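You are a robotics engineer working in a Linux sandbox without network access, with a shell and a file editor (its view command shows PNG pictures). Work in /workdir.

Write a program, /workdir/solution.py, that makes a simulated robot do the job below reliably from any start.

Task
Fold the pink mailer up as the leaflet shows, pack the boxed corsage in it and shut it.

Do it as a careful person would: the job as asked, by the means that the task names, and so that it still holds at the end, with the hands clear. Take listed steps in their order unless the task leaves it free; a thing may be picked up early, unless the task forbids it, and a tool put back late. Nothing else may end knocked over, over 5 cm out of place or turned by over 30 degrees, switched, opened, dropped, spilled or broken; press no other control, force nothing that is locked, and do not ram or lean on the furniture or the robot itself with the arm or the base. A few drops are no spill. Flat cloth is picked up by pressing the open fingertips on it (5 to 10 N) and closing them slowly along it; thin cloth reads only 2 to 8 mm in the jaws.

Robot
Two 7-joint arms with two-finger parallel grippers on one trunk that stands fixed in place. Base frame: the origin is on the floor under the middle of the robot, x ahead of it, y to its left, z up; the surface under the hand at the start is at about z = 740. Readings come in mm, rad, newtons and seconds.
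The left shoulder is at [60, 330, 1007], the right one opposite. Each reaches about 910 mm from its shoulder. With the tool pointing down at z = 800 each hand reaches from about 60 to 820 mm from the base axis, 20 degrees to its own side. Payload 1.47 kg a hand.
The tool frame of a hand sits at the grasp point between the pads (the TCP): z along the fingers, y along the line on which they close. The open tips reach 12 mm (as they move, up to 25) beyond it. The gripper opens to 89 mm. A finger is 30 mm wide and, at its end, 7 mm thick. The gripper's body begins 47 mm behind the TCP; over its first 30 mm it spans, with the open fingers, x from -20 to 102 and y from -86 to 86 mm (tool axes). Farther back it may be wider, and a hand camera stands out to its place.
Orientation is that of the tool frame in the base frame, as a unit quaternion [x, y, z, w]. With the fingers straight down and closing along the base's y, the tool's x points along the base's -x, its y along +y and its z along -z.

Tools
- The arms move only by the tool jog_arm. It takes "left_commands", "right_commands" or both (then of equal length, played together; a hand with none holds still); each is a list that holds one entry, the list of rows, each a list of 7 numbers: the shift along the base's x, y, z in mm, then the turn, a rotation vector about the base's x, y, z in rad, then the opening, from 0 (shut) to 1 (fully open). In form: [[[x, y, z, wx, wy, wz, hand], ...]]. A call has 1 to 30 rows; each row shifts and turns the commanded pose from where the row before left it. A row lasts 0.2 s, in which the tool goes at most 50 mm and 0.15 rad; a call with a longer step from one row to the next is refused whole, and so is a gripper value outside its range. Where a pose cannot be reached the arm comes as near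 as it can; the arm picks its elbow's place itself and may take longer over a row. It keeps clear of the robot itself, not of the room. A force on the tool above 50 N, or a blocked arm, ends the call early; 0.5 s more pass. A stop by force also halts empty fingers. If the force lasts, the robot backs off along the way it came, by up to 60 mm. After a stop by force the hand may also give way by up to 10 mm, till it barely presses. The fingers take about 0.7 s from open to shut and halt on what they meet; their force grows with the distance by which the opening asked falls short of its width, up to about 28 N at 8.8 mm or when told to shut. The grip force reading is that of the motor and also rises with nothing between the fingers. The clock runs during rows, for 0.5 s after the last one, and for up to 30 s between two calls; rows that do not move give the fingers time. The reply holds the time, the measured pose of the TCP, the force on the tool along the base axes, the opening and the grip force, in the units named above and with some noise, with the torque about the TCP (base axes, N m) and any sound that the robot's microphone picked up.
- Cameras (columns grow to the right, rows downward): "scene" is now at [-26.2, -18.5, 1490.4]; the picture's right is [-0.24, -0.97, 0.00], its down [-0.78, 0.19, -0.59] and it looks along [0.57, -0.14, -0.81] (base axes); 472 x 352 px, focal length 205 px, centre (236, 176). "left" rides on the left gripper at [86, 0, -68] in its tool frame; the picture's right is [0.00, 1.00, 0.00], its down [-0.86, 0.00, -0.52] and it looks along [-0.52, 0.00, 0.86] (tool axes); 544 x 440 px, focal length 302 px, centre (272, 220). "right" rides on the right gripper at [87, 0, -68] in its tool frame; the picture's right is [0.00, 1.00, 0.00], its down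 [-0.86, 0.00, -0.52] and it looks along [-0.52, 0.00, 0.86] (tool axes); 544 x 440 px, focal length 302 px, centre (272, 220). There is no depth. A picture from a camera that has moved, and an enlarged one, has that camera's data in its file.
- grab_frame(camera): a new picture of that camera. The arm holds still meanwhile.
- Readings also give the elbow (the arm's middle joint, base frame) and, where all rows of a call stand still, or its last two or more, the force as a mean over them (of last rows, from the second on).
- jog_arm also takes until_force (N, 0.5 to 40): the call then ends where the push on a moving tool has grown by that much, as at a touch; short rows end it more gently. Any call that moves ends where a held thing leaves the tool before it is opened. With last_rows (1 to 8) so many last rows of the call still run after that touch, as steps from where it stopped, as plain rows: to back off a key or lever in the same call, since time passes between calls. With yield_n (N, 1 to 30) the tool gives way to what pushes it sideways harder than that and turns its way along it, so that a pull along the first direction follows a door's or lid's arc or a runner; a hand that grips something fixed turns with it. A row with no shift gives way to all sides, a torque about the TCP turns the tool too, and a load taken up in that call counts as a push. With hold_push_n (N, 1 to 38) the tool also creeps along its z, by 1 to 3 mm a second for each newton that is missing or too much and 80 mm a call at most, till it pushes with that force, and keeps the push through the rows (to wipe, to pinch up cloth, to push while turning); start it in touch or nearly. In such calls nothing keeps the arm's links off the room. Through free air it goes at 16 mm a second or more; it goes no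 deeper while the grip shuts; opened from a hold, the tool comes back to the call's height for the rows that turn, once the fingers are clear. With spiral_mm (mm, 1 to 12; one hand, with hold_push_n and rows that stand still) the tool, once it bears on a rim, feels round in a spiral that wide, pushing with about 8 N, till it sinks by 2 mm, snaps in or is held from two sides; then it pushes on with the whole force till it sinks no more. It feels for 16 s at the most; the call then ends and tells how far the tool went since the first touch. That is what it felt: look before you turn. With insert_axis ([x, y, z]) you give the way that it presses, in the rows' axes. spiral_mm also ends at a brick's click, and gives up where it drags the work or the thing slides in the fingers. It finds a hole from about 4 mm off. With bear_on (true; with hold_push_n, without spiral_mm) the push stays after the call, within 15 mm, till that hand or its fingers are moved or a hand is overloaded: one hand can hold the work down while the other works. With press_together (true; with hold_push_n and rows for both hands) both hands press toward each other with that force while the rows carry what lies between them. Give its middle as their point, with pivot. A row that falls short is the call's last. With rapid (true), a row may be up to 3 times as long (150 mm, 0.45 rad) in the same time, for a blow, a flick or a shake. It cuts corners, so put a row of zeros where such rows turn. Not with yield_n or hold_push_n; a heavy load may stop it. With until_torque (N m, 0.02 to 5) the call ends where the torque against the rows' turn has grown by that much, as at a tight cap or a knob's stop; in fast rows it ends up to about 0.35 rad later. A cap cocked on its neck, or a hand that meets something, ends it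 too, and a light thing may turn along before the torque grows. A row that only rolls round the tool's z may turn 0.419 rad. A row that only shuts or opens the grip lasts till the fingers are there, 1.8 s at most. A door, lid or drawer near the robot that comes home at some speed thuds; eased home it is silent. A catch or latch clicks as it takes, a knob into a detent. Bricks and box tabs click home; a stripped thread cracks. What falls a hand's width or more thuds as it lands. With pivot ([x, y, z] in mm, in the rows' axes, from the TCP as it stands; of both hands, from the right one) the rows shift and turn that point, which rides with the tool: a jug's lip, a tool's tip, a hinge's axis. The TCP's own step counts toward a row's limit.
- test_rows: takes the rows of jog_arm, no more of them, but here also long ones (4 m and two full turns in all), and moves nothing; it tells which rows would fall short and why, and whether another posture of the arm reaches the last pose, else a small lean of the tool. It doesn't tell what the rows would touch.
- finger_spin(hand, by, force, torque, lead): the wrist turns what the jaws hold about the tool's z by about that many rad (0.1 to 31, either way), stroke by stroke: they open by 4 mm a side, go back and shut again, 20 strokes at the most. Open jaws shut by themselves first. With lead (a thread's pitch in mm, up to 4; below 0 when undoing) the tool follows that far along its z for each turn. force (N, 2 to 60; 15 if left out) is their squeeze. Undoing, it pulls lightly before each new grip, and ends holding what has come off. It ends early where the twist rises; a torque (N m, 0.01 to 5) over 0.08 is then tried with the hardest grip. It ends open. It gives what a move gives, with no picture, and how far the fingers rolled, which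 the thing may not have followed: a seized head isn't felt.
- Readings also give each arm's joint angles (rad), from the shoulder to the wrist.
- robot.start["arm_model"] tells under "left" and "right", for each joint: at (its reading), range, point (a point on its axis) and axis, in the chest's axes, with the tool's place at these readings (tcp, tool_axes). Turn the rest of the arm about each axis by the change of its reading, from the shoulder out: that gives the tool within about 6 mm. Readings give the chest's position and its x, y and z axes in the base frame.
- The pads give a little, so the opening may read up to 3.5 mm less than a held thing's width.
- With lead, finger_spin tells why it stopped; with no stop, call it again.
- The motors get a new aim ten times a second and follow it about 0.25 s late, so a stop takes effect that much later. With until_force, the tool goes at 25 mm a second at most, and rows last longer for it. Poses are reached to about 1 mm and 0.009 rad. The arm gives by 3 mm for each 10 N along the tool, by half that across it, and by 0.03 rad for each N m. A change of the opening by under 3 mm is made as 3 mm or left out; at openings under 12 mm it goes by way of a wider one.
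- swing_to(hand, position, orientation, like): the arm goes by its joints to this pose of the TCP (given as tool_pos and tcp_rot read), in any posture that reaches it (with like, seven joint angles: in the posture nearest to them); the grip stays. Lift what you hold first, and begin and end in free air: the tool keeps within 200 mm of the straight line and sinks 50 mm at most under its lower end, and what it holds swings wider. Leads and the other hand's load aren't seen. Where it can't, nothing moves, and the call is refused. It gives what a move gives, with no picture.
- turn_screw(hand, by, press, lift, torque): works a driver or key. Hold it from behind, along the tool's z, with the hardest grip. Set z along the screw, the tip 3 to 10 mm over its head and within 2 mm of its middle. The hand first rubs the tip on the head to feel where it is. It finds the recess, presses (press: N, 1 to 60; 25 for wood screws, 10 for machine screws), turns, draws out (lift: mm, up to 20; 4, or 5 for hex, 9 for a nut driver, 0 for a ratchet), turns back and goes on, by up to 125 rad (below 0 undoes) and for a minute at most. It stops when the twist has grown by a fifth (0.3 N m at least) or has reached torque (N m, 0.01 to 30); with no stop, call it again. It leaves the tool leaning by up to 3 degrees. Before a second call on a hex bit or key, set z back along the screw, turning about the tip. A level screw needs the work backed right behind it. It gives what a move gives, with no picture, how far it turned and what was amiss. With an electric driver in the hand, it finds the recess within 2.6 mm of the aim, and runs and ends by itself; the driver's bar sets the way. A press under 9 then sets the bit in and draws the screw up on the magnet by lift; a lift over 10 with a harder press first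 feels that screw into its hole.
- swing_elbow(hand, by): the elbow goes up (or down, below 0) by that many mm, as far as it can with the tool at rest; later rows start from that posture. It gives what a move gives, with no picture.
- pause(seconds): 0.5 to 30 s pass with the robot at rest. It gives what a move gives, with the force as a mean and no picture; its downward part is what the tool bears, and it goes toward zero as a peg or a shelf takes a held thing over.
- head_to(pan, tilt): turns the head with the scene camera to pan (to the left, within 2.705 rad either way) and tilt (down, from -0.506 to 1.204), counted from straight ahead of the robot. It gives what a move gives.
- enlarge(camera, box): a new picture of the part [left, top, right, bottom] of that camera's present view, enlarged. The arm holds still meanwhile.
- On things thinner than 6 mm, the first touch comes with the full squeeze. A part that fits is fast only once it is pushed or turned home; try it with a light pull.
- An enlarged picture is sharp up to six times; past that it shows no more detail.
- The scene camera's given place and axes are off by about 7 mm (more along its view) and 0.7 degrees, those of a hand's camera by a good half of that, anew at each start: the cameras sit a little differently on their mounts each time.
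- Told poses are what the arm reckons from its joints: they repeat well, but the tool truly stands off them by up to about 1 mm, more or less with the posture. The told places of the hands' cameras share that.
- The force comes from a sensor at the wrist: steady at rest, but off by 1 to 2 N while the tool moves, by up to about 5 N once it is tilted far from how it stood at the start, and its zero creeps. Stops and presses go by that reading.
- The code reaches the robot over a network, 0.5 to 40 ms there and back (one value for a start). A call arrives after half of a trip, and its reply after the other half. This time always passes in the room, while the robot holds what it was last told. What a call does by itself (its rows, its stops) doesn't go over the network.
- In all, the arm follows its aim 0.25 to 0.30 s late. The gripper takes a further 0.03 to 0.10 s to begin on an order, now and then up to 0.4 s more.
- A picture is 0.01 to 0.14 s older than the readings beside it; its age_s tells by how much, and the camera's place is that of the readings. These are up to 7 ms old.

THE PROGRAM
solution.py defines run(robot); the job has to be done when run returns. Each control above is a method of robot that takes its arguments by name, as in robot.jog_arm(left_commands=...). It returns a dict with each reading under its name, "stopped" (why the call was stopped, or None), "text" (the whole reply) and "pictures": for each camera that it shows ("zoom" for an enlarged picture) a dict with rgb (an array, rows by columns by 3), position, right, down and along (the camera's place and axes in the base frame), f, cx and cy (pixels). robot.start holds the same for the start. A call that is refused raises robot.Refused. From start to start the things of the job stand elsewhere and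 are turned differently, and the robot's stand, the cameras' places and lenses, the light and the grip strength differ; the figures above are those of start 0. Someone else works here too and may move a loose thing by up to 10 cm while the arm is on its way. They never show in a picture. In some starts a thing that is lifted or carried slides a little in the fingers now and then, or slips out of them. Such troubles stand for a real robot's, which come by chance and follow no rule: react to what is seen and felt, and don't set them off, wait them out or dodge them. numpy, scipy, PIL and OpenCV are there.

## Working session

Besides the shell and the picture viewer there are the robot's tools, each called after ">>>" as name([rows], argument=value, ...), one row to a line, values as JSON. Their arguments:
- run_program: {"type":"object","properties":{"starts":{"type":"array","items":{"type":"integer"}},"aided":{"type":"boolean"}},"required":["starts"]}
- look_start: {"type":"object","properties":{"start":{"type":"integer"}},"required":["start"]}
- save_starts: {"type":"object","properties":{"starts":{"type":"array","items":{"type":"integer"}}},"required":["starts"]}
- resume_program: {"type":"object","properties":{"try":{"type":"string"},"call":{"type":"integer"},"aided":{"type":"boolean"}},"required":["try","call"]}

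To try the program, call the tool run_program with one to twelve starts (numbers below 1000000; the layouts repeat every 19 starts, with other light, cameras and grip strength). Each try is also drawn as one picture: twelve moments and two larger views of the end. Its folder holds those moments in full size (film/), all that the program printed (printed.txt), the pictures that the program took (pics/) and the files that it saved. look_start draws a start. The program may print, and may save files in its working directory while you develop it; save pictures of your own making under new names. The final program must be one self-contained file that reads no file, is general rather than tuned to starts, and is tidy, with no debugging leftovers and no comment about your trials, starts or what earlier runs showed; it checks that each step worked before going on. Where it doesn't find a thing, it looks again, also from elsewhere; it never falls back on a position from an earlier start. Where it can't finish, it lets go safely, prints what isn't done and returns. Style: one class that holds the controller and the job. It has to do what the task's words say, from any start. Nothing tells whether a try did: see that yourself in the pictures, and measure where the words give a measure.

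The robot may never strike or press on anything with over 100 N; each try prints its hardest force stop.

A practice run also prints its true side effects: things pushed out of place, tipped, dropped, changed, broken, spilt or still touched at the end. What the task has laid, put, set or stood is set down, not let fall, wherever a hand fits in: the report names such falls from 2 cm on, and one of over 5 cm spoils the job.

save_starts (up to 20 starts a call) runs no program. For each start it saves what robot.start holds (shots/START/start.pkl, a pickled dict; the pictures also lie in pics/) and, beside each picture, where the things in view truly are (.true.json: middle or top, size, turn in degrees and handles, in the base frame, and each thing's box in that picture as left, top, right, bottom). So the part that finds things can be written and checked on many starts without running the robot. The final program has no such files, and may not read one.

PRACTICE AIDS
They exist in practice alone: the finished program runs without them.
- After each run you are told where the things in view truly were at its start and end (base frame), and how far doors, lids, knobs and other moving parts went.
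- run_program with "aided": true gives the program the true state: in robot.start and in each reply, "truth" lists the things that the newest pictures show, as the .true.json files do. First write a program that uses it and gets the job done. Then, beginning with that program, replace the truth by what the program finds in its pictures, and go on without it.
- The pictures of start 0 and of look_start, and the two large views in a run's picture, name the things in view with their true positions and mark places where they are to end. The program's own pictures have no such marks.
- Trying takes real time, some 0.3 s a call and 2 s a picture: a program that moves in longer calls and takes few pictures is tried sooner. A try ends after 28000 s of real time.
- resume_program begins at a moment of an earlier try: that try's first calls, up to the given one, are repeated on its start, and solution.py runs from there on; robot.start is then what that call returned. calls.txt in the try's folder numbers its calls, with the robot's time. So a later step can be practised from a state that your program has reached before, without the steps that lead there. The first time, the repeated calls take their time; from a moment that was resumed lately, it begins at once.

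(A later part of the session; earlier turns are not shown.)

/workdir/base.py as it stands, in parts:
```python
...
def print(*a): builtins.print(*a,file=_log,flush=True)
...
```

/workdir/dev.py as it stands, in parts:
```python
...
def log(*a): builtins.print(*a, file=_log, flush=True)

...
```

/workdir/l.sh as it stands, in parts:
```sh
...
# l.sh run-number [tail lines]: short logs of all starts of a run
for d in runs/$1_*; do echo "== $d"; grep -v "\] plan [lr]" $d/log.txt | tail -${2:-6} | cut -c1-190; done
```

>>> run_program(starts=[0,11,7,17], aided=true)

```text
start 0: the program ran to its end; ended at 363 s after 277 calls; force stops 1, the hardest at 50 N; side effects: mailer is still touched; mailer right side is still touched; mailer right inner is still touched; mailer left side is still touched; mailer left inner is still touched; picture: runs/080_start0/film.png
truly, at the start (base frame, mm): pink mailer middle [456.0, -21.0, 741.0], turned -121.0 degrees; boxed corsage middle [683.0, -283.0, 757.0], turned 43.0 degrees; pink mailer inside top [460.0, -23.0, 743.0], turned -121.0 degrees; pink mailer left front ear middle [442.0, 121.0, 741.0], turned to -0.0 degrees (shut 90.0, open 0.0); pink mailer left outer wall middle [519.0, 85.0, 741.0], turned to -0.0 degrees (shut 90.0, open 0.0); pink mailer left wall top middle [536.0, 113.0, 741.0], turned to 0.0 degrees (shut 90.0, open 0.0); pink mailer left inner wall middle [552.0, 141.0, 741.0], turned to 0.0 degrees (shut 90.0, open 0.0); pink mailer front wall middle [382.0, 22.0, 741.0], turned to 0.0 degrees (shut 90.0, open 0.0); pink mailer right inner wall middle [361.0, -183.0, 741.0], turned to 0.0 degrees (shut 90.0, open 0.0); pink mailer right wall top middle [377.0, -155.0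, 741.0], turned to 0.0 degrees (shut 90.0, open 0.0); pink mailer left back ear middle [588.0, 35.0, 741.0], turned to 0.0 degrees (shut 90.0, open 0.0); pink mailer right back ear middle [471.0, -163.0, 741.0], turned to 0.0 degrees (shut 90.0, open 0.0); pink mailer right outer wall middle [394.0, -127.0, 741.0], turned to -0.0 degrees (shut 90.0, open 0.0); pink mailer right lid wing middle [551.0, -198.0, 741.0], turned to 0.0 degrees (shut 90.0, open 0.0); pink mailer back wall middle [530.0, -65.0, 741.0], turned to -0.0 degrees (shut 90.0, open 0.0); pink mailer right front ear middle [325.0, -77.0, 741.0], turned to -0.0 degrees (shut 90.0, open 0.0)
truly, at the end (base frame, mm): pink mailer middle [417.0, 139.0, 742.0], turned -90.0 degrees; boxed corsage middle [683.0, -283.0, 757.0], turned 43.0 degrees; pink mailer inside top [421.0, 139.0, 743.0], turned -90.0 degrees; pink mailer right front ear middle [385.0, 49.0, 769.0], turned to 89.5 degrees (shut 90.0, open 0.0); pink mailer left front ear middle [387.0, 229.0, 770.0], turned to 89.6 degrees (shut 90.0, open 0.0); pink mailer left inner wall middle [418.0, 226.0, 772.0], turned to 90.9 degrees (shut 90.0, open 0.0); pink mailer left outer wall middle [418.0, 232.0, 771.0], turned to 90.0 degrees (shut 90.0, open 0.0); pink mailer right outer wall middle [417.0, 46.0, 771.0], turned to 89.6 degrees (shut 90.0, open 0.0); pink mailer left wall top middle [418.0, 229.0, 801.0], turned to 89.6 degrees (shut 90.0, open 0.0); pink mailer right wall top middle [417.0, 49.0, 800.0], turned to 90.5 degrees (shut 90.0, open 0.0); pink mailer right back ear middle [449.0, 49.0, 770.0], turned to 89.5 degrees (shut 90.0, open 0.0); pink mailer front wall middle [361.0, 140.0, 771.0], turned to 90.7 degrees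 (shut 90.0, open 0.0); pink mailer back wall middle [474.0, 139.0, 771.0], turned to 89.2 degrees (shut 90.0, open 0.0); pink mailer left lid wing middle [491.0, 242.0, 854.0], turned to -0.4 degrees (shut 90.0, open 0.0); pink mailer right lid wing middle [489.0, 35.0, 854.0], turned to 1.1 degrees (shut 90.0, open 0.0); pink mailer lid middle [490.0, 139.0, 853.0], turned to -15.7 degrees (shut 90.0, open 0.0)
truly, parts that move: pink mailer left front ear turns from 90 (shut) to 0 (open) degrees: -0 at the start, -12.6 to 158.5 on the way, 89.6 at the end; pink mailer left outer wall turns from 90 (shut) to 0 (open) degrees: -0 at the start, -0.9 to 90.5 on the way, 90 at the end; pink mailer left wall top turns from 90 (shut) to 0 (open) degrees: 0 at the start, -0.1 to 94.7 on the way, 89.6 at the end; pink mailer left inner wall turns from 90 (shut) to 0 (open) degrees: 0 at the start, 0 to 134.4 on the way, 90.9 at the end; pink mailer front wall turns from 90 (shut) to 0 (open) degrees: 0 at the start, 0 to 140.9 on the way, 90.7 at the end; pink mailer right inner wall turns from 90 (shut) to 0 (open) degrees: 0 at the start, 0 to 134.6 on the way, 90 at the end; pink mailer right wall top turns from 90 (shut) to 0 (open) degrees: 0 at the start, -0.3 to 94.9 on the way, 90.5 at the end; pink mailer left back ear turns from 90 (shut) to 0 (open) degrees: 0 at the start, -0.4 to 154.9 on the way, 89.6 at the end

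start 11: the program ran to its end; ended at 477 s after 336 calls; force stops 0; side effects: none; picture: runs/080_start11/film.png
truly, at the start (base frame, mm): pink mailer middle [393.0, 168.0, 741.0], turned -52.0 degrees; boxed corsage middle [565.0, -144.0, 757.0], turned 178.0 degrees; pink mailer inside top [396.0, 170.0, 743.0], turned -52.0 degrees; pink mailer right inner wall middle [509.0, 20.0, 741.0], turned to 0.0 degrees (shut 90.0, open 0.0); pink mailer right wall top middle [489.0, 45.0, 741.0], turned to 0.0 degrees (shut 90.0, open 0.0); pink mailer right front ear middle [397.0, 25.0, 741.0], turned to -0.0 degrees (shut 90.0, open 0.0); pink mailer right outer wall middle [469.0, 71.0, 741.0], turned to -0.0 degrees (shut 90.0, open 0.0); pink mailer left back ear middle [388.0, 311.0, 741.0], turned to 0.0 degrees (shut 90.0, open 0.0); pink mailer left outer wall middle [317.0, 265.0, 741.0], turned to -0.0 degrees (shut 90.0, open 0.0); pink mailer back wall middle [460.0, 221.0, 741.0], turned to -0.0 degrees (shut 90.0, open 0.0); mailer leaflet middle [809.0, 23.0, 873.0], turned -109.0 degrees; pink mailer left wall top middle [296.0, 290.0, 741.0], turned to 0.0 degrees (shut 90.0, open 0.0); pink mailer left inner wall middle [276.0, 316.0, 741.0], turned to 0.0 degrees (shut 90.0, open 0.0); pink mailer left lid wing middle [463.0, 355.0, 741.0], turned to 0.0 degrees (shut 90.0, open 0.0); pink mailer left front ear middle [255.0, 206.0, 741.0], turned to -0.0 degrees (shut 90.0, open 0.0); pink mailer lid middle [527.0, 273.0, 741.0], turned to -0.0 degrees (shut 90.0, open 0.0)
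truly, at the end (base frame, mm): pink mailer middle [422.0, 139.0, 741.0], turned -90.0 degrees; boxed corsage middle [414.0, 137.0, 760.0], turned -90.0 degrees; pink mailer right wall top middle [422.0, 49.0, 801.0], turned to 85.9 degrees (shut 90.0, open 0.0); pink mailer right outer wall middle [422.0, 45.0, 771.0], turned to 89.5 degrees (shut 90.0, open 0.0); pink mailer right lid wing middle [423.0, 56.0, 776.0], turned to 89.0 degrees (shut 90.0, open 0.0); pink mailer right front ear middle [391.0, 49.0, 770.0], turned to 89.5 degrees (shut 90.0, open 0.0); pink mailer right inner wall middle [422.0, 52.0, 772.0], turned to 93.4 degrees (shut 90.0, open 0.0); pink mailer right back ear middle [454.0, 49.0, 769.0], turned to 89.5 degrees (shut 90.0, open 0.0); pink mailer left wall top middle [422.0, 229.0, 801.0], turned to 88.1 degrees (shut 90.0, open 0.0); pink mailer lid middle [423.0, 139.0, 798.0], turned to 91.5 degrees (shut 90.0, open 0.0); pink mailer left outer wall middle [422.0, 232.0, 771.0], turned to 89.5 degrees (shut 90.0, open 0.0); pink mailer left lid wing middle [423.0, 221.0, 777.0], turned to 89.0 degrees (shut 90.0, open 0.0); pink mailer left inner wall middle [422.0, 225.0, 772.0], turned to 91.2 degrees (shut 90.0, open 0.0); pink mailer front wall middle [366.0, 139.0, 771.0], turned to 89.4 degrees (shut 90.0, open 0.0); pink mailer tuck flap middle [369.0, 139.0, 770.0], turned to 88.0 degrees (shut 90.0, open 0.0); pink mailer back wall middle [478.0, 139.0, 771.0], turned to 90.9 degrees (shut 90.0, open 0.0)
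truly, parts that move: pink mailer right inner wall turns from 90 (shut) to 0 (open) degrees: 0 at the start, 0 to 133.5 on the way, 93.4 at the end; pink mailer right wall top turns from 90 (shut) to 0 (open) degrees: 0 at the start, -0.2 to 94.9 on the way, 85.9 at the end; pink mailer right front ear turns from 90 (shut) to 0 (open) degrees: -0 at the start, -11.7 to 155.2 on the way, 89.5 at the end; pink mailer right outer wall turns from 90 (shut) to 0 (open) degrees: -0 at the start, -0.1 to 90.6 on the way, 89.5 at the end; pink mailer left back ear turns from 90 (shut) to 0 (open) degrees: 0 at the start, -3.1 to 157 on the way, 89.5 at the end; pink mailer left outer wall turns from 90 (shut) to 0 (open) degrees: -0 at the start, -0.9 to 90.5 on the way, 89.5 at the end; pink mailer back wall turns from 90 (shut) to 0 (open) degrees: -0 at the start, -0 to 136.7 on the way, 90.9 at the end; pink mailer left wall top turns from 90 (shut) to 0 (open) degrees: 0 at the start, 0 to 93.9 on the way, 88.1 at the end

start 7: the program ran to its end; ended at 61 s after 57 calls; force stops 1, the hardest at 50 N; side effects: mailer is still touched; picture: runs/080_start7/film.png
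truly, at the start (base frame, mm): pink mailer middle [315.0, 138.0, 741.0], turned -87.0 degrees; boxed corsage middle [470.0, -75.0, 757.0], turned -123.0 degrees; pink mailer inside top [319.0, 138.0, 743.0], turned -87.0 degrees; pink mailer right lid wing middle [490.0, 43.0, 741.0], turned to 0.0 degrees (shut 90.0, open 0.0); pink mailer right back ear middle [404.0, 27.0, 741.0], turned to 0.0 degrees (shut 90.0, open 0.0); pink mailer left back ear middle [394.0, 257.0, 741.0], turned to 0.0 degrees (shut 90.0, open 0.0); pink mailer left lid wing middle [481.0, 250.0, 741.0], turned to 0.0 degrees (shut 90.0, open 0.0); pink mailer left inner wall middle [306.0, 326.0, 741.0], turned to 0.0 degrees (shut 90.0, open 0.0); pink mailer right inner wall middle [323.0, -50.0, 741.0], turned to 0.0 degrees (shut 90.0, open 0.0); pink mailer left wall top middle [307.0, 294.0, 741.0], turned to 0.0 degrees (shut 90.0, open 0.0); pink mailer right wall top middle [322.0, -17.0, 741.0], turned to 0.0 degrees (shut 90.0, open 0.0); pink mailer left outer wall middle [309.0, 261.0, 741.0], turned to -0.0 degrees (shut 90.0, open 0.0); pink mailer right outer wall middle [320.0, 15.0, 741.0], turned to -0.0 degrees (shut 90.0, open 0.0); mailer leaflet middle [738.0, 122.0, 873.0], turned -104.0 degrees; pink mailer lid middle [485.0, 146.0, 741.0], turned to -0.0 degrees (shut 90.0, open 0.0); pink mailer tuck flap middle [565.0, 150.0, 741.0], turned to -0.0 degrees (shut 90.0, open 0.0)
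truly, at the end (base frame, mm): pink mailer middle [314.0, 186.0, 741.0], turned -89.0 degrees; boxed corsage middle [470.0, -75.0, 757.0], turned -123.0 degrees; pink mailer inside top [318.0, 186.0, 743.0], turned -89.0 degrees; pink mailer front wall middle [228.0, 184.0, 742.0], turned to 1.1 degrees (shut 90.0, open 0.0); pink mailer right front ear middle [232.0, 69.0, 742.0], turned to 0.0 degrees (shut 90.0, open 0.0); pink mailer left outer wall middle [311.0, 309.0, 742.0], turned to 0.4 degrees (shut 90.0, open 0.0); pink mailer back wall middle [400.0, 188.0, 742.0], turned to 0.0 degrees (shut 90.0, open 0.0); pink mailer left back ear middle [396.0, 303.0, 742.0], turned to 1.0 degrees (shut 90.0, open 0.0); pink mailer left wall top middle [310.0, 342.0, 742.0], turned to -0.0 degrees (shut 90.0, open 0.0); pink mailer right outer wall middle [317.0, 63.0, 742.0], turned to 0.3 degrees (shut 90.0, open 0.0); pink mailer left front ear middle [226.0, 299.0, 742.0], turned to 0.0 degrees (shut 90.0, open 0.0); pink mailer right wall top middle [317.0, 30.0, 742.0], turned to -0.0 degrees (shut 90.0, open 0.0); pink mailer left inner wall middle [309.0, 374.0, 742.0], turned to -0.0 degrees (shut 90.0, open 0.0); pink mailer lid middle [484.0, 190.0, 742.0], turned to -0.1 degrees (shut 90.0, open 0.0); pink mailer left lid wing middle [483.0, 293.0, 742.0], turned to 0.0 degrees (shut 90.0, open 0.0); pink mailer right inner wall middle [318.0, -2.0, 742.0], turned to -0.0 degrees (shut 90.0, open 0.0)
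truly, parts that move: pink mailer right lid wing turns from 90 (shut) to 0 (open) degrees: 0 at the start, 0 to 0 on the way, 0 at the end; pink mailer right back ear turns from 90 (shut) to 0 (open) degrees: 0 at the start, 0 to 1.1 on the way, 1.1 at the end; pink mailer left back ear turns from 90 (shut) to 0 (open) degrees: 0 at the start, 0 to 1 on the way, 1 at the end; pink mailer left lid wing turns from 90 (shut) to 0 (open) degrees: 0 at the start, 0 to 0 on the way, 0 at the end; pink mailer left inner wall turns from 90 (shut) to 0 (open) degrees: 0 at the start, 0 to 0 on the way, -0 at the end; pink mailer right inner wall turns from 90 (shut) to 0 (open) degrees: 0 at the start, 0 to 0 on the way, -0 at the end; pink mailer left wall top turns from 90 (shut) to 0 (open) degrees: 0 at the start, 0 to 0 on the way, -0 at the end; pink mailer right wall top turns from 90 (shut) to 0 (open) degrees: 0 at the start, 0 to 0 on the way, -0 at the end

start 17: the program ran to its end; ended at 493 s after 352 calls; force stops 0; side effects: none; picture: runs/080_start17/film.png
truly, at the start (base frame, mm): pink mailer middle [473.0, 172.0, 741.0], turned -106.0 degrees; boxed corsage middle [587.0, -150.0, 757.0], turned -60.0 degrees; pink mailer inside top [476.0, 171.0, 743.0], turned -106.0 degrees; pink mailer left front ear middle [422.0, 306.0, 741.0], turned to -0.0 degrees (shut 90.0, open 0.0); pink mailer right inner wall middle [421.0, -9.0, 741.0], turned to 0.0 degrees (shut 90.0, open 0.0); pink mailer front wall middle [390.0, 195.0, 741.0], turned to 0.0 degrees (shut 90.0, open 0.0); pink mailer right wall top middle [430.0, 22.0, 741.0], turned to 0.0 degrees (shut 90.0, open 0.0); pink mailer left outer wall middle [506.0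, 290.0, 741.0], turned to -0.0 degrees (shut 90.0, open 0.0); pink mailer right outer wall middle [439.0, 54.0, 741.0], turned to -0.0 degrees (shut 90.0, open 0.0); pink mailer left wall top middle [515.0, 322.0, 741.0], turned to 0.0 degrees (shut 90.0, open 0.0); pink mailer right front ear middle [360.0, 85.0, 741.0], turned to -0.0 degrees (shut 90.0, open 0.0); pink mailer left inner wall middle [524.0, 353.0, 741.0], turned to 0.0 degrees (shut 90.0, open 0.0); pink mailer right back ear middle [523.0, 39.0, 741.0], turned to 0.0 degrees (shut 90.0, open 0.0); pink mailer left back ear middle [585.0, 260.0, 741.0], turned to 0.0 degrees (shut 90.0, open 0.0); pink mailer back wall middle [555.0, 149.0, 741.0], turned to -0.0 degrees (shut 90.0, open 0.0); pink mailer right lid wing middle [609.0, 26.0, 741.0], turned to 0.0 degrees (shut 90.0, open 0.0)
truly, at the end (base frame, mm): pink mailer middle [420.0, 140.0, 741.0], turned -90.0 degrees; boxed corsage middle [413.0, 164.0, 760.0], turned -90.0 degrees; pink mailer right wall top middle [421.0, 50.0, 801.0], turned to 78.6 degrees (shut 90.0, open 0.0); pink mailer right lid wing middle [421.0, 58.0, 776.0], turned to 89.0 degrees (shut 90.0, open 0.0); pink mailer right outer wall middle [421.0, 47.0, 771.0], turned to 89.6 degrees (shut 90.0, open 0.0); pink mailer right inner wall middle [421.0, 54.0, 773.0], turned to 100.5 degrees (shut 90.0, open 0.0); pink mailer right back ear middle [452.0, 50.0, 769.0], turned to 89.5 degrees (shut 90.0, open 0.0); pink mailer left wall top middle [420.0, 231.0, 801.0], turned to 87.8 degrees (shut 90.0, open 0.0); pink mailer lid middle [421.0, 140.0, 798.0], turned to 91.3 degrees (shut 90.0, open 0.0); pink mailer left outer wall middle [420.0, 234.0, 771.0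], turned to 89.5 degrees (shut 90.0, open 0.0); pink mailer left lid wing middle [420.0, 223.0, 777.0], turned to 89.0 degrees (shut 90.0, open 0.0); pink mailer left inner wall middle [420.0, 227.0, 772.0], turned to 91.5 degrees (shut 90.0, open 0.0); pink mailer front wall middle [363.0, 140.0, 771.0], turned to 89.3 degrees (shut 90.0, open 0.0); pink mailer tuck flap middle [366.0, 140.0, 770.0], turned to 88.3 degrees (shut 90.0, open 0.0); pink mailer back wall middle [476.0, 141.0, 771.0], turned to 91.1 degrees (shut 90.0, open 0.0)
truly, parts that move: pink mailer left front ear turns from 90 (shut) to 0 (open) degrees: -0 at the start, -10.6 to 158.9 on the way, 89.5 at the end; pink mailer right inner wall turns from 90 (shut) to 0 (open) degrees: 0 at the start, 0 to 131.8 on the way, 100.5 at the end; pink mailer front wall turns from 90 (shut) to 0 (open) degrees: 0 at the start, 0 to 140 on the way, 89.3 at the end; pink mailer right wall top turns from 90 (shut) to 0 (open) degrees: 0 at the start, 0 to 85.2 on the way, 78.6 at the end; pink mailer left outer wall turns from 90 (shut) to 0 (open) degrees: -0 at the start, -0.1 to 90.5 on the way, 89.5 at the end; pink mailer right outer wall turns from 90 (shut) to 0 (open) degrees: -0 at the start, -0.1 to 90.6 on the way, 89.6 at the end; pink mailer left wall top turns from 90 (shut) to 0 (open) degrees: 0 at the start, 0 to 94.8 on the way, 87.8 at the end; pink mailer right front ear turns from 90 (shut) to 0 (open) degrees: -0 at the start, -10.6 to 157.2 on the way, 89.5 at the end
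```

```bash
cd /workdir; cat > l2.sh <<'EOF'
#!/bin/bash
# l2.sh DIR from-call [to-call]
awk -v a=${2:-0} -v b=${3:-9999} '{ if (match($0,/^\[[0-9]+/)) n=substr($0,2,RLENGTH-1)+0; if (n>=a && n<=b) print }' runs/$1/log.txt | grep -v "\] plan [lr]" | sed 's/ [lr][bf]e=\(8[89]\|9[0-4]\)//g; s/\(\[\) */\1/g; s/  */ /g; s/ | d\[0\. 0\.\] -\?0\.0//' | cut -c1-${4:-200}
EOF
chmod +x l2.sh; ./l2.sh 080_start17 110; echo; ./l2.sh 080_start0 255; echo; ./l2.sh 080_start7 40
```

```text
[121 146s] towed r[-75.3 -46.4 140.3] F[0. 0.1 0.1] w40 bw=77 fw=82 lid=7 tf=2 
[127 151s] hold r[-12.7 -141.9 2.8] F[-1.6 -3.5 19.8] w0 bw=77 fw=82 | d[0.8 1.1] 0.1 
[132 157s] left front ear over l[-27.8 51.6 15.8] F[1.1 -0. 0.3] w0 r[-13.6 -142.3 2.8] F[-1.7 -3.4 19.8] w0 bw=77 fw=76 lfe=159 | d[0.9 0.5] -0.0 
[137 167s] left front ear done fw=76 
[138 171s] left back ear over l[27.8 51.8 15.2] F[-0.4 0.1 0.1] w0 r[-14.4 -142.3 2.9] F[-1.4 -2.8 19.4] w0 bw=74 fw=76 lbe=160 lid=7 | d[-1.5 0.7] 0.4 
[143 181s] left back ear done fw=76 
OFF 152 right [-1.2 -1.8 -5.6] 0.014 [0.1 -0.2 0.2] 
[159 207s] right front ear over r[-28.3 -51.9 16.4] F[0.8 -0.1 0.5] w0 l[-0.6 96. 2.1] F[-0.5 -1.7 25.1] w60 bw=74 fw=78 rfe=157 
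[164 217s] right front ear done bw=74 fw=77 
[165 221s] right back ear over r[28.4 -52.1 16.6] F[-0.6 -1. -0.2] w0 l[-0.6 96. 2.1] F[-0.2 -1.5 25. ] w60 bw=72 fw=77 lid=7 rbe=156 
[170 230s] right back ear done bw=72 fw=77 
[178 244s] flicked 0.5 r[-23.7 -143.2 60. ] F[-1.5 -4.4 6.3] w66 bw=72 fw=77 riw=63 rwt=9 | d[0.3 1.9] 0.1 
[183 248s] right outer wall over r[-9. -40.4 89.5] F[0.2 -0.8 2.2] w45 l[-0.3 95.3 2.1] F[0.5 -0.1 24.7] w60 fw=77 lid=7 riw=71 row=77 rwt=13 | d[0.1 -0. ] -0.0 
[188 252s] right outer wall done bw=72 fw=77 lid=7 riw=35 row=38 rwt=2 
STOP 189 stopped in row 3 (left hand): the held thing left the tool; the commanded pose is now the measured one
[190 255s] gripped l[-0.3 90.1 21.9] F[0.4 0.3 -0.3] w3 bw=72 fw=77 lid=7 riw=35 row=37 rwt=2 | d[0.6 -0. ] -0.2 
[195 259s] rolled r[-7.3 -83.4 68.7] F[-0.2 -0.4 2.8] w34 fw=77 riw=76 rwt=12 | d[-0. 0.9] -0.0 
[199 270s] pinched r[27. -88.7 30.4] F[-2.1 1.2 0.1] w12 l[-0.1 89.2 2.9] F[0.9 -1.4 23. ] w3 bw=92 riw=127 rlw=-3 rwt=48 | d[1.2 -0.4] 0.6 
[202 275] palm [27.8 -95.1 24.3] F [0.5 4.6 7.5] T [0.0, 0.25, -0.11] w 25.5 g 1.0 90.5 50.2 174.1 other [-0.4 -3.1 -0.1] 
[203 276] push 18 [27.5 -94.9 23.3] F [1.5 5.5 6.8] T [0.04, 0.37, -0.07] w 18.5 g 1.9 90.5 55.5 177.8 other [-0.1 -3.4 -0.5] 
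[204 278] push 28 [27.3 -94.8 22.9] F [0.2 5.4 12.2] T [-0.04, 0.5, -0.13] w 18.0 g 0.9 90.4 57.8 178.3 other [0.1 -3.4 -0.1] 
[205 279] push 33 [27.2 -95. 22.5] F [-0.1 4.7 13.8] T [-0.06, 0.61, -0.16] w 17.6 g 0.4 90.3 60.4 178.7 other [0.1 -3.3 -0.1] 
[206 280] push 35 [27.1 -94.6 22.1] F [-1.5 2. 16.8] T [0.09, 0.66, -0.22] w 16.1 g 5.4 90.4 63.7 179.8 other [-0. -2.9 -0.7] 
[207 282] push 36 [27.4 -94.2 21.2] F [0.7 3.1 16.6] T [-0.01, 0.74, -0.09] w 27.3 g 0.7 89.5 71.0 174.3 other [-0. -2.7 -0.2] 
[208 284] push 38 [27.5 -94.1 21.1] F [0.5 2.6 18.3] T [0.09, 0.78, -0.34] w 16.5 g 6.8 90.2 71.5 180.1 other [-0.3 -2.5 0.4] 
[209 286] push 40 [27.7 -93.9 21.1] F [1.2 1.6 21.2] T [-0.04, 1.03, -0.11] w 26.8 g 0.1 89.9 69.6 178.8 other [-0.7 -2.2 0.1] 
[210 287] push 41 [27.8 -92.9 21. ] F [1. 1.6 21.1] T [0.29, 0.9, -0.06] w 16.5 g 7.4 90.4 68.5 178.8 other [-0.4 -2.5 0.3] 
[211 290] push 42 [27.9 -93.1 20.6] F [0.2 0.3 24.2] T [0.04, 1.09, 0.03] w 27.5 g 0.7 89.4 71.7 173.7 other [0.7 -1.4 1.2] 
[212 292s] latched 0 r[27.7 -89.8 29.6] F[-0.7 -1.2 0. ] w9 l[-1.3 89.7 4.1] F[1.3 0.3 2.1] w3 bw=90 riw=119 rwt=61 | d[0.2 -0.4] 0.6 
[214 295] palm [27.3 -96.5 22.8] F [-0.7 0.7 8.6] T [0.05, 0.33, 0.03] w 24.9 g 0.3 89.9 71.1 179.5 other [-0.3 -1.2 2.3] 
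[215 296] push 18 [26.1 -95.3 22.2] F [0.5 3.9 8.3] T [0.24, 0.48, 0.14] w 19.1 g 2.9 90.3 71.9 180.1 other [0.8 -2.4 1.8] 
[216 298] push 28 [26.3 -95.4 21.6] F [1.1 4.4 11.2] T [0.25, 0.5, 0.11] w 19.1 g 3.0 89.9 79.3 180.3 other [0.7 -2.3 1.9] 
[217 299] push 33 [26.2 -95.1 21.5] F [0.5 3.8 13.6] T [0.21, 0.47, 0.07] w 18.7 g 1.6 90.0 80.1 180.4 other [0.3 -1.9 2.5] heard: click, click
[218 300] home [26.1 -94.8 21.1] F [-0.6 2. 17. ] T [0.2, 0.69, 0.08] w 18.5 g 1.8 90.4 80.1 180.4 other [1.1 -2. 1.6] 
[219 301] home [26.1 -94.7 20.8] F [0.5 3.1 18.4] T [0.18, 0.8, 0.05] w 18.5 g 1.4 90.2 80.2 180.4 other [1. -2.1 1.3] 
[220 302] home [25.9 -94.7 19.7] F [0.2 2.8 20.5] T [0.13, 0.91, 0.01] w 18.5 g 1.8 90.3 85.2 180.4 other [0.6 -1.6 1.8] 
[221 305s] latched 2 r[27.8 -89.7 30. ] F[-0.4 -0.1 0. ] w10 l[-1.1 89.9 4.4] F[0.6 -0.4 3. ] w3 bw=90 riw=97 rwt=83 | d[0.2 -0.4] 0.6 TILT1 
[235 323s] lid back l[-11.4 149.9 169.5] F[0.4 -0.1 -0.1] w0 bw=87 fw=90 lid=-15 riw=99 rwt=82 
[242 330s] flicked 0.4 l[-23.5 143.7 58.7] F[-0.5 3.6 4.9] w66 bw=87 fw=90 liw=59 lwt=12 riw=98 rwt=82 | d[0.5 -2.4] 0.1 
[247 335s] left outer wall over l[-9. 40.3 90.4] F[-0.3 0.2 2.1] w46 r[-13.9 -90.1 8.7] F[-1.2 -3.9 19.7] w9 fw=90 lid=-15 liw=65 low=80 lwt=14 riw=98 rwt=82 | d[0.4 -0.1] -0.3 
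[252 338s] left outer wall done bw=87 fw=90 lid=-15 liw=32 low=39 lwt=3 riw=98 rwt=82 
[258 343s] rolled l[-7.8 84.1 69. ] F[-0.1 0.2 2.1] w34 bw=88 fw=90 liw=77 low=86 lwt=14 riw=98 rwt=82 
[260 350s] pinched l[27.1 90.1 29.8] F[-3. -0.2 0. ] w9 r[-13. -89.1 8. ] F[0.3 -1.9 18.3] w10 bw=88 fw=90 liw=122 lwt=58 riw=98 rwt=82 | d[1.8 0.8] -0.9 
[262 354] palm [28. 95.7 22.6] F [-1.3 -4.2 13.4] T [0.02, 0.66, 0.14] w 25.5 g 0.5 90.3 56.7 176.2 other [-0. -1.6 20.2] 
[263 355] push 18 [28. 95.1 21.7] F [-1.6 -6.7 12.9] T [-0.01, 0.66, 0.16] w 18.5 g 1.6 90.4 60.7 179.6 other [0.3 -1.2 19.8] 
[264 356] push 28 [27.7 95. 19.4] F [-0.5 -7.3 18.7] T [0.03, 0.88, 0.25] w 18.0 g 0.9 89.7 80.3 180.3 other [0.3 -1.6 20.2] heard: click, click
[265 357] home [27.6 95. 18.5] F [-1.7 -4.5 21.8] T [-0.02, 1.05, 0.16] w 18.0 g 1.4 89.6 86.0 180.5 other [0.6 -1.7 20.3] 
[267 361s] latched 2 l[28.5 92. 29.6] F[-0.3 3.2 -0.2] w10 r[-13.2 -87.9 7.2] F[0.5 -2.5 21.1] w9 bw=89 fw=90 riw=98 rwt=82 | d[1. 2.4] -0.1 
[277 379s] tuck flap over r[139.4 -34.1 129.9] F[0.1 -0.8 4.2] w3 l[-11.8 89.7 7.8] F[-1.3 0.2 19. ] w9 bw=88 fw=90 lid=-54 rwt=81 tf=110 | d[0.3 -0.3] 0.1 
[282 384s] tuck flap done bw=91 fw=90 lid=-26 riw=99 rwt=80 tf=58 
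[287 391s] right lid wing over r[68.8 -52.2 118.6] F[-1.9 -3.3 0.8] w0 l[-12.4 90.6 7. ] F[-0.1 0.9 18.7] w10 fw=90 lid=-35 riw=99 rlw=150 rwt=80 tf=57 | d[1.2 0.8] 0.7 TILT1 
[292 401s] right lid wing done bw=89 fw=90 lid=-27 rlw=86 rwt=80 
[306 423s] left lid wing over l[68.2 52. 118.5] F[-0.6 2. 0.6] w0 r[-11.1 -90.4 8.7] F[-1. -3.2 18.7] w10 bw=89 fw=90 lid=-36 llw=150 lwt=88 riw=100 rlw=86 rwt=80 tf=57 | d[0.8 -0.4] -0.4 TILT1 
[311 432s] left lid wing done bw=89 fw=90 lid=-26 llw=88 lwt=88 riw=100 rlw=86 rwt=80 tf=57 
[320 442s] corsage held r[166.5 -289.1 20.9] F[-0.4 -0.5 0.4] w54 bw=89 fw=90 lid=-26 llw=88 lwt=88 riw=100 rlw=86 rwt=79 tf=57 | d[-0.4 2. ] 0.7 
[322 448s] corsage down r[-7.4 0.5 22.6] F[-0.4 -0.6 0.9] w54 bw=89 fw=90 lid=-26 llw=88 lwt=88 riw=100 rlw=86 rwt=79 tf=57 | d[-0.4 2. ] 0.7 
[338 464s] drawn r[-46.1 -15.2 136.4] F[0.2 -0.8 2.8] w89 l[-4.9 88.6 65.2] F[0.9 -0.4 15.5] w0 bw=91 fw=90 lid=46 llw=88 lwt=88 riw=100 rlw=88 rwt=79 tf=48 | d[-0.2 0.2] -0.4 
[339 467s] steered r[-27.7 -15.1 83.4] F[-2.9 -0.7 4.7] w46 l[-4.9 88.8 65.1] F[0.7 -0.1 15.4] w0 bw=91 fw=90 lid=62 llw=88 lwt=88 riw=100 rlw=88 rwt=79 tf=108 | d[0. 0.2] -0.1 
STOP 340 stopped in row 10 (right hand): the held thing left the tool; the commanded pose is now the measured one
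[340 469s] closed r[-33.9 -15.5 66.3] F[-0.5 -0.7 0.6] w0 l[-4.5 89.4 64.8] F[1.5 0.8 16.7] w0 bw=91 fw=89 lid=89 lwt=88 riw=100 rwt=79 tf=91 | d[-0.4 0. ] -0.5 
[341 471s] home r[-34.9 -15.2 59.6] F[-0.4 -0.7 1.7] w0 l[-4.5 89.4 64.7] F[2.1 0.8 15.6] w0 bw=91 fw=89 lid=91 lwt=88 riw=100 rwt=79 tf=88 | d[-0.4 0. ] -0.5 
[348 482s] shut bw=91 fw=89 lid=91 liw=92 lwt=88 riw=100 rwt=79 tf=88 
[352 492s] 10s bw=91 fw=89 lid=91 liw=92 lwt=88 riw=100 rwt=79 tf=88 
real 940

[257 336s] left outer wall done bw=87 fw=91 lid=-16 liw=34 low=39 
[263 341s] rolled l[-7.1 84.7 68.2] F[-0.5 -0.9 3.1] w34 bw=87 fw=91 liw=82 low=85 lwt=12 
[265 348s] pinched l[27.5 90.5 30. ] F[-2.6 -1.3 0. ] w9 r[-12.1 -87.7 9.4] F[0.7 -0.9 19.4] w10 bw=88 fw=91 liw=122 lwt=58 | d[1.2 1.4] -0.6 
[267 351] palm [29.1 96.7 22.5] F [0. -5.7 11.8] T [0.08, 0.61, 0.2] w 25.2 g 0.3 90.4 58.2 178.2 other [1.6 0.4 18.4] 
[268 353] push 18 [29. 95.1 21.9] F [-1.2 -6.9 12.1] T [-0.14, 0.48, 0.01] w 19.5 g 4.0 90.4 61.2 179.6 other [1.6 -0.2 20.2] 
[269 354] push 28 [28.7 95.3 19.5] F [-1.5 -10. 17.7] T [-0.04, 0.57, 0.17] w 19.1 g 2.4 89.7 81.4 180.4 other [1.7 0.2 19.6] heard: click, click
[270 355] home [28.8 95. 18.3] F [-2.6 -6.3 21.5] T [-0.07, 0.79, 0.1] w 19.1 g 2.1 89.6 91.5 180.5 other [2. 0.3 19.3] 
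[272 358s] latched 2 l[29. 92.4 29.3] F[0.8 2. -0.2] w10 r[-12.5 -85.7 8.8] F[-0.3 -0.5 21.2] w9 bw=89 fw=91 | d[0.2 3.4] 0.1 TILT2 
STOP 274 stopped in row 2 (left hand): the force on the tool passed its limit at 50 N (the readings are from after the stop); the
 left elbow [139. 466. 1259.9] q [100. -30. -94. 157. -89. 30. -96.]
 right elbow [184.1 -229.9 1258. ] q [33. 23. 18. 127. -52. 27. -85.]
TROUBLE stop
[274 363s] end l[-11.5 92.1 7.9] F[0. -1.6 0.1] w9 r[-12.8 -86.4 8.7] F[0.2 -0.6 2.2] w9 bw=89 fw=91 | d[-0. 2.6] -0.0 
real 651

[40 44s] drag miss [-0.1 0. 0. ] -0.0 
[47 54s] hold l[22. 30.3 4.2] F[-1. -2.6 37.2] w0 
STOP 54 stopped in row 7 (left hand): the force on the tool passed its limit at 50 N (the readings are from after the stop); the
 left elbow [105. 327.9 1300.9] q [-2. -1. 4. 162. 68. 39. 120.]
 right elbow [210.1 -193.9 1224.9] q [33. 34. 38. 117. -36. 39. 4.]
TROUBLE stop
[54 61s] end l[22.8 32.1 5.6] F[-3.1 5.4 12.5] w0 r[-68.3 -35.1 1.3] F[-0.1 -0. -0.1] w89 | d[4. 1.] 1.2 
real 75
```

```bash
cd /workdir && for s in 0 11; do ./l2.sh 080_start$s 170 | sed -n '/rolled r/,/latched [12]/p' | sed 's/T \[[^]]*\] //; s/other.*\]//' | cut -c1-130; ./l2.sh 080_start$s 0 | grep -E "towed|flicked|corsage|drag miss|closed|steered|home r" | cut -c1-140; done; grep -c . runs/080_start17/looks.jsonl; python3 - <<'EOF'
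import json
for l in open('runs/080_start17/looks.jsonl'):
    d=json.loads(l)
    if d['n']>310 and d['corsage']: print(d['n'],d['cam'],d['corsage']['centre'],d['corsage']['yaw'])
EOF
ls runs/080_start17/pics/*.png | tail -22 | xargs -n1 basename | tr '\n' ' '
```

```text
[207 268s] rolled r[-6.2 -83.9 69.1] F[0.1 -0.3 2.9] w34 fw=78 riw=79 row=87 rwt=12 | d[0.1 0.8] -0.0 
[211 280s] pinched r[27.6 -89.5 30.1] F[-1.3 1.9 0.2] w9 l[0.7 89.3 6.3] F[0.1 -2.9 21.7] w3 bw=86 riw=123 rwt=56 | d[1.8 -0.8] 0.
[214 284] palm [28.5 -95.1 23.7] F [1.1 4.3 7.3] w 25.6 g 1.1 90.5 54.4 176.5  
[215 286] push 18 [28.3 -95. 22.9] F [1. 6.8 6.3] w 18.5 g 2.7 90.5 58.8 179.4  
[216 287] push 28 [28.3 -95. 22.7] F [0.9 6.7 12. ] w 18.1 g 1.7 90.4 60.1 179.6  
[217 288] push 33 [28.2 -94.9 22.2] F [-1. 5.3 13.4] w 18.1 g 1.0 90.2 65.4 179.8  
[218 290] push 35 [28.2 -93.7 21.7] F [0.3 5.9 13.5] w 15.5 g 5.5 90.2 66.7 179.9  
[219 292] push 36 [27.7 -94. 21.4] F [0.3 6.8 15.7] w 26.9 g 0.1 89.7 67.4 175.7  
[220 293] push 38 [27.5 -93.2 20.6] F [-1.6 4.6 17.8] w 16.0 g 6.8 90.3 71.5 180.1  
[221 295] push 40 [28.2 -93.2 20.9] F [0.1 5.6 19.1] w 27.5 g 0.8 89.5 70.6 174.8  
[222 297] push 41 [27.9 -92.4 19.9] F [-0. 5. 19.9] w 16.4 g 7.6 90.3 77.5 180.3  
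[223 299] push 42 [28.1 -92.5 19.1] F [-0. 4.8 21.2] w 26.5 g 0.0 89.5 83.6 180.4  heard: click, click
[224 300] home [28.2 -92.2 18.7] F [1.6 6.6 22.2] w 17.6 g 0.5 89.6 86.9 180.5  
[226 303s] latched 2 r[29. -89.1 29.3] F[-1.5 0.5 0.1] w10 l[0.9 89.4 8.2] F[1.8 -1.4 3.2] w3 bw=86 rwt=92 | d[2.1 -0.9] 0.6 TILT1
[42 49s] drag miss [-0.4 0.2 0. ] -0.3 
[57 68s] flicked 1.3 r[-37.1 -34.9 51.5] F[-0.1 0.2 0.2] w89 
[64 74s] flicked 1.0 r[-38.6 -35.3 52.2] F[-8.8 -4.8 6.3] w89 fw=58 | d[4. 0.2] 1.2 
[83 99s] flicked 1.9 r[122. -94.3 107.3] F[-0.2 -0.3 0. ] w89 bw=7 fw=83 lid=-2 | d[-0.8 0.2] -0.1 
[132 155s] towed r[-73.6 -44.8 140.3] F[-0. -0.1 0.1] w40 bw=75 fw=82 lid=13 tf=2 
[190 253s] flicked 0.3 r[-23.3 -144.1 59.8] F[-1. -4.3 5.7] w65 bw=70 fw=78 riw=61 rwt=10 | d[0.6 1.2] 0.4 
[247 327s] flicked 0.2 l[-22.7 143.3 59.5] F[-0.7 3.5 6.7] w66 bw=87 fw=91 liw=62 lwt=9 | d[0.7 -1.1] 0.1 
[187 252s] rolled r[-7.2 -84.7 69.3] F[0.6 0.2 2.6] w34 fw=77 riw=79 row=87 rwt=12 | d[-0.2 0.5] -0.3 
[191 263s] pinched r[27.8 -90.5 31.3] F[-0.4 1.5 -0.3] w9 l[0.3 89.3 5. ] F[0.5 -1.8 21.5] w3 bw=90 riw=124 rwt=54 | d[1.6 -1.3] 0
[194 268] palm [27.1 -96.9 24. ] F [1.5 5.4 6. ] w 24.8 g 0.7 90.5 54.0 176.6  
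[195 269] push 18 [26.5 -96.3 23.5] F [0.7 5.1 6.7] w 18.9 g 1.3 90.5 58.3 179.3  
[196 271] push 28 [26.4 -96.3 23. ] F [0.9 5.6 12.2] w 18.5 g 1.2 90.4 60.1 179.6  
[197 272] push 33 [26.6 -96.2 22.2] F [0.7 5.3 13.2] w 18.5 g 0.7 90.2 65.9 179.8  
[198 273] push 35 [26.1 -95.2 21.8] F [0.2 3.6 14.9] w 16.4 g 8.0 90.1 67.2 180.0  
[199 276] push 36 [26.1 -94.8 22. ] F [-0.3 3.2 16.4] w 26.9 g 0.4 89.6 70.2 175.2  
[200 277] push 38 [26.2 -93.8 21.9] F [1.1 4.5 17.2] w 16.1 g 7.5 90.3 68.2 180.0  
[201 279] push 40 [27. -93.9 21.6] F [0.4 3.1 20.4] w 26.9 g 0.2 89.6 70.5 175.0  
[202 280] push 41 [26.9 -93.3 20.8] F [2.3 4. 19.3] w 16.4 g 7.5 90.3 73.2 180.1  
[203 283] push 42 [27. -93.4 19.9] F [1.1 3.2 20.6] w 26.9 g 0.1 89.6 85.0 180.4  heard: click, click
[205 286s] latched 2 r[27.9 -91.1 30.1] F[-0.1 0.8 -0.4] w9 l[-0.2 89.1 7. ] F[0.9 -1.2 1.6] w3 bw=89 | d[1.1 -1.7] 0.6 TILT1 
[39 47s] drag miss [0.9 -0.3 0. ] 0.0 
[53 64s] flicked 0.4 r[-40.5 -34.5 52.6] F[-6.2 -2. 2.9] w89 fw=57 | d[1.4 0. ] 0.6 
[71 90s] flicked 0.5 r[121.5 -94.6 107.2] F[0.2 -0.1 0.1] w89 bw=6 fw=82 lid=-2 | d[-0.6 0.2] -0.4 
[112 137s] towed r[-75.3 -45.4 140.8] F[0.1 -0.3 -0.4] w40 bw=77 fw=82 lid=8 tf=2 
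[170 236s] flicked 0.5 r[-22.9 -143.7 60.1] F[-0.7 -3.9 5.9] w65 bw=72 fw=77 riw=63 rwt=9 | d[0.5 1.2] -0.1 
[226 312s] flicked 0.3 l[-23.7 144. 59.4] F[-0.9 4.4 7.5] w65 bw=87 fw=91 liw=65 lwt=7 | d[0.8 -1.1] 0.0 
[304 426s] corsage held r[143.5 -281.8 21.3] F[0.5 -0.3 -0.6] w54 bw=89 fw=90 lid=-25 llw=87 lwt=88 riw=93 rlw=85 rwt=86 tf=57 | d[1.2 0.8] 
[306 432s] corsage down r[-7.8 -0.4 24.5] F[0.4 -0.3 -0.2] w54 bw=89 fw=90 lid=-25 llw=87 lwt=88 riw=93 rlw=85 rwt=86 tf=57 | d[1.2 0.8] 0.2
[323 452s] steered r[-28.3 -14.7 83.4] F[-2.3 -1.2 3.9] w46 l[-5.3 88.3 65.1] F[0.6 0.4 15.3] w0 bw=91 fw=90 lid=62 llw=88 lwt=88 riw=93 rlw
[324 454s] closed r[-34.7 -14.9 66.2] F[0.8 -0.2 -0.4] w0 l[-5.3 88.2 65.2] F[1.1 -0.1 15.2] w0 bw=90 fw=89 lid=91 lwt=88 riw=93 rwt=86 tf=8
[325 456s] home r[-34.8 -14.9 59.5] F[0.7 -0.2 3.4] w0 l[-5.3 88.2 65.2] F[1.4 -0. 15. ] w0 bw=91 fw=89 lid=92 lwt=88 riw=93 rwt=86 tf=88 | 
149
311 scene [587.0, -150.0, 757.0] -60.0
314 scene [587.0, -150.0, 757.0] -60.0
315 zoom [587.0, -150.0, 757.0] -60.0
318 right [587.0, -150.0, 757.0] -60.0
319 zoom [587.0, -150.0, 757.0] -60.0
324 right [414.0, 165.0, 760.0] -90.0
325 zoom [414.0, 165.0, 760.0] -90.0
326 scene [414.0, 165.0, 760.0] -90.0
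329 left [414.0, 165.0, 760.0] -90.0
330 zoom [414.0, 165.0, 760.0] -90.0
331 scene [414.0, 165.0, 760.0] -90.0
335 right [414.0, 165.0, 760.0] -90.0
336 zoom [414.0, 165.0, 760.0] -90.0
337 scene [414.0, 165.0, 760.0] -90.0
346 right [413.0, 164.0, 760.0] -90.0
347 zoom [413.0, 164.0, 760.0] -90.0
348 scene [413.0, 164.0, 760.0] -90.0
350 right [413.0, 164.0, 760.0] -90.0
351 zoom [413.0, 164.0, 760.0] -90.0
352 scene [413.0, 164.0, 760.0] -90.0
334_left.png 335_zoom.png 336_scene.png 339_scene.png 340_zoom.png 343_right.png 344_zoom.png 349_right.png 350_zoom.png 351_scene.png 354_left.png 355_zoom.png 356_scene.png 360_right.png 361_zoom.png 362_scene.png 371_right.png 372_zoom.png 373_scene.png 375_right.png 376_zoom.png 377_scene.png 
```

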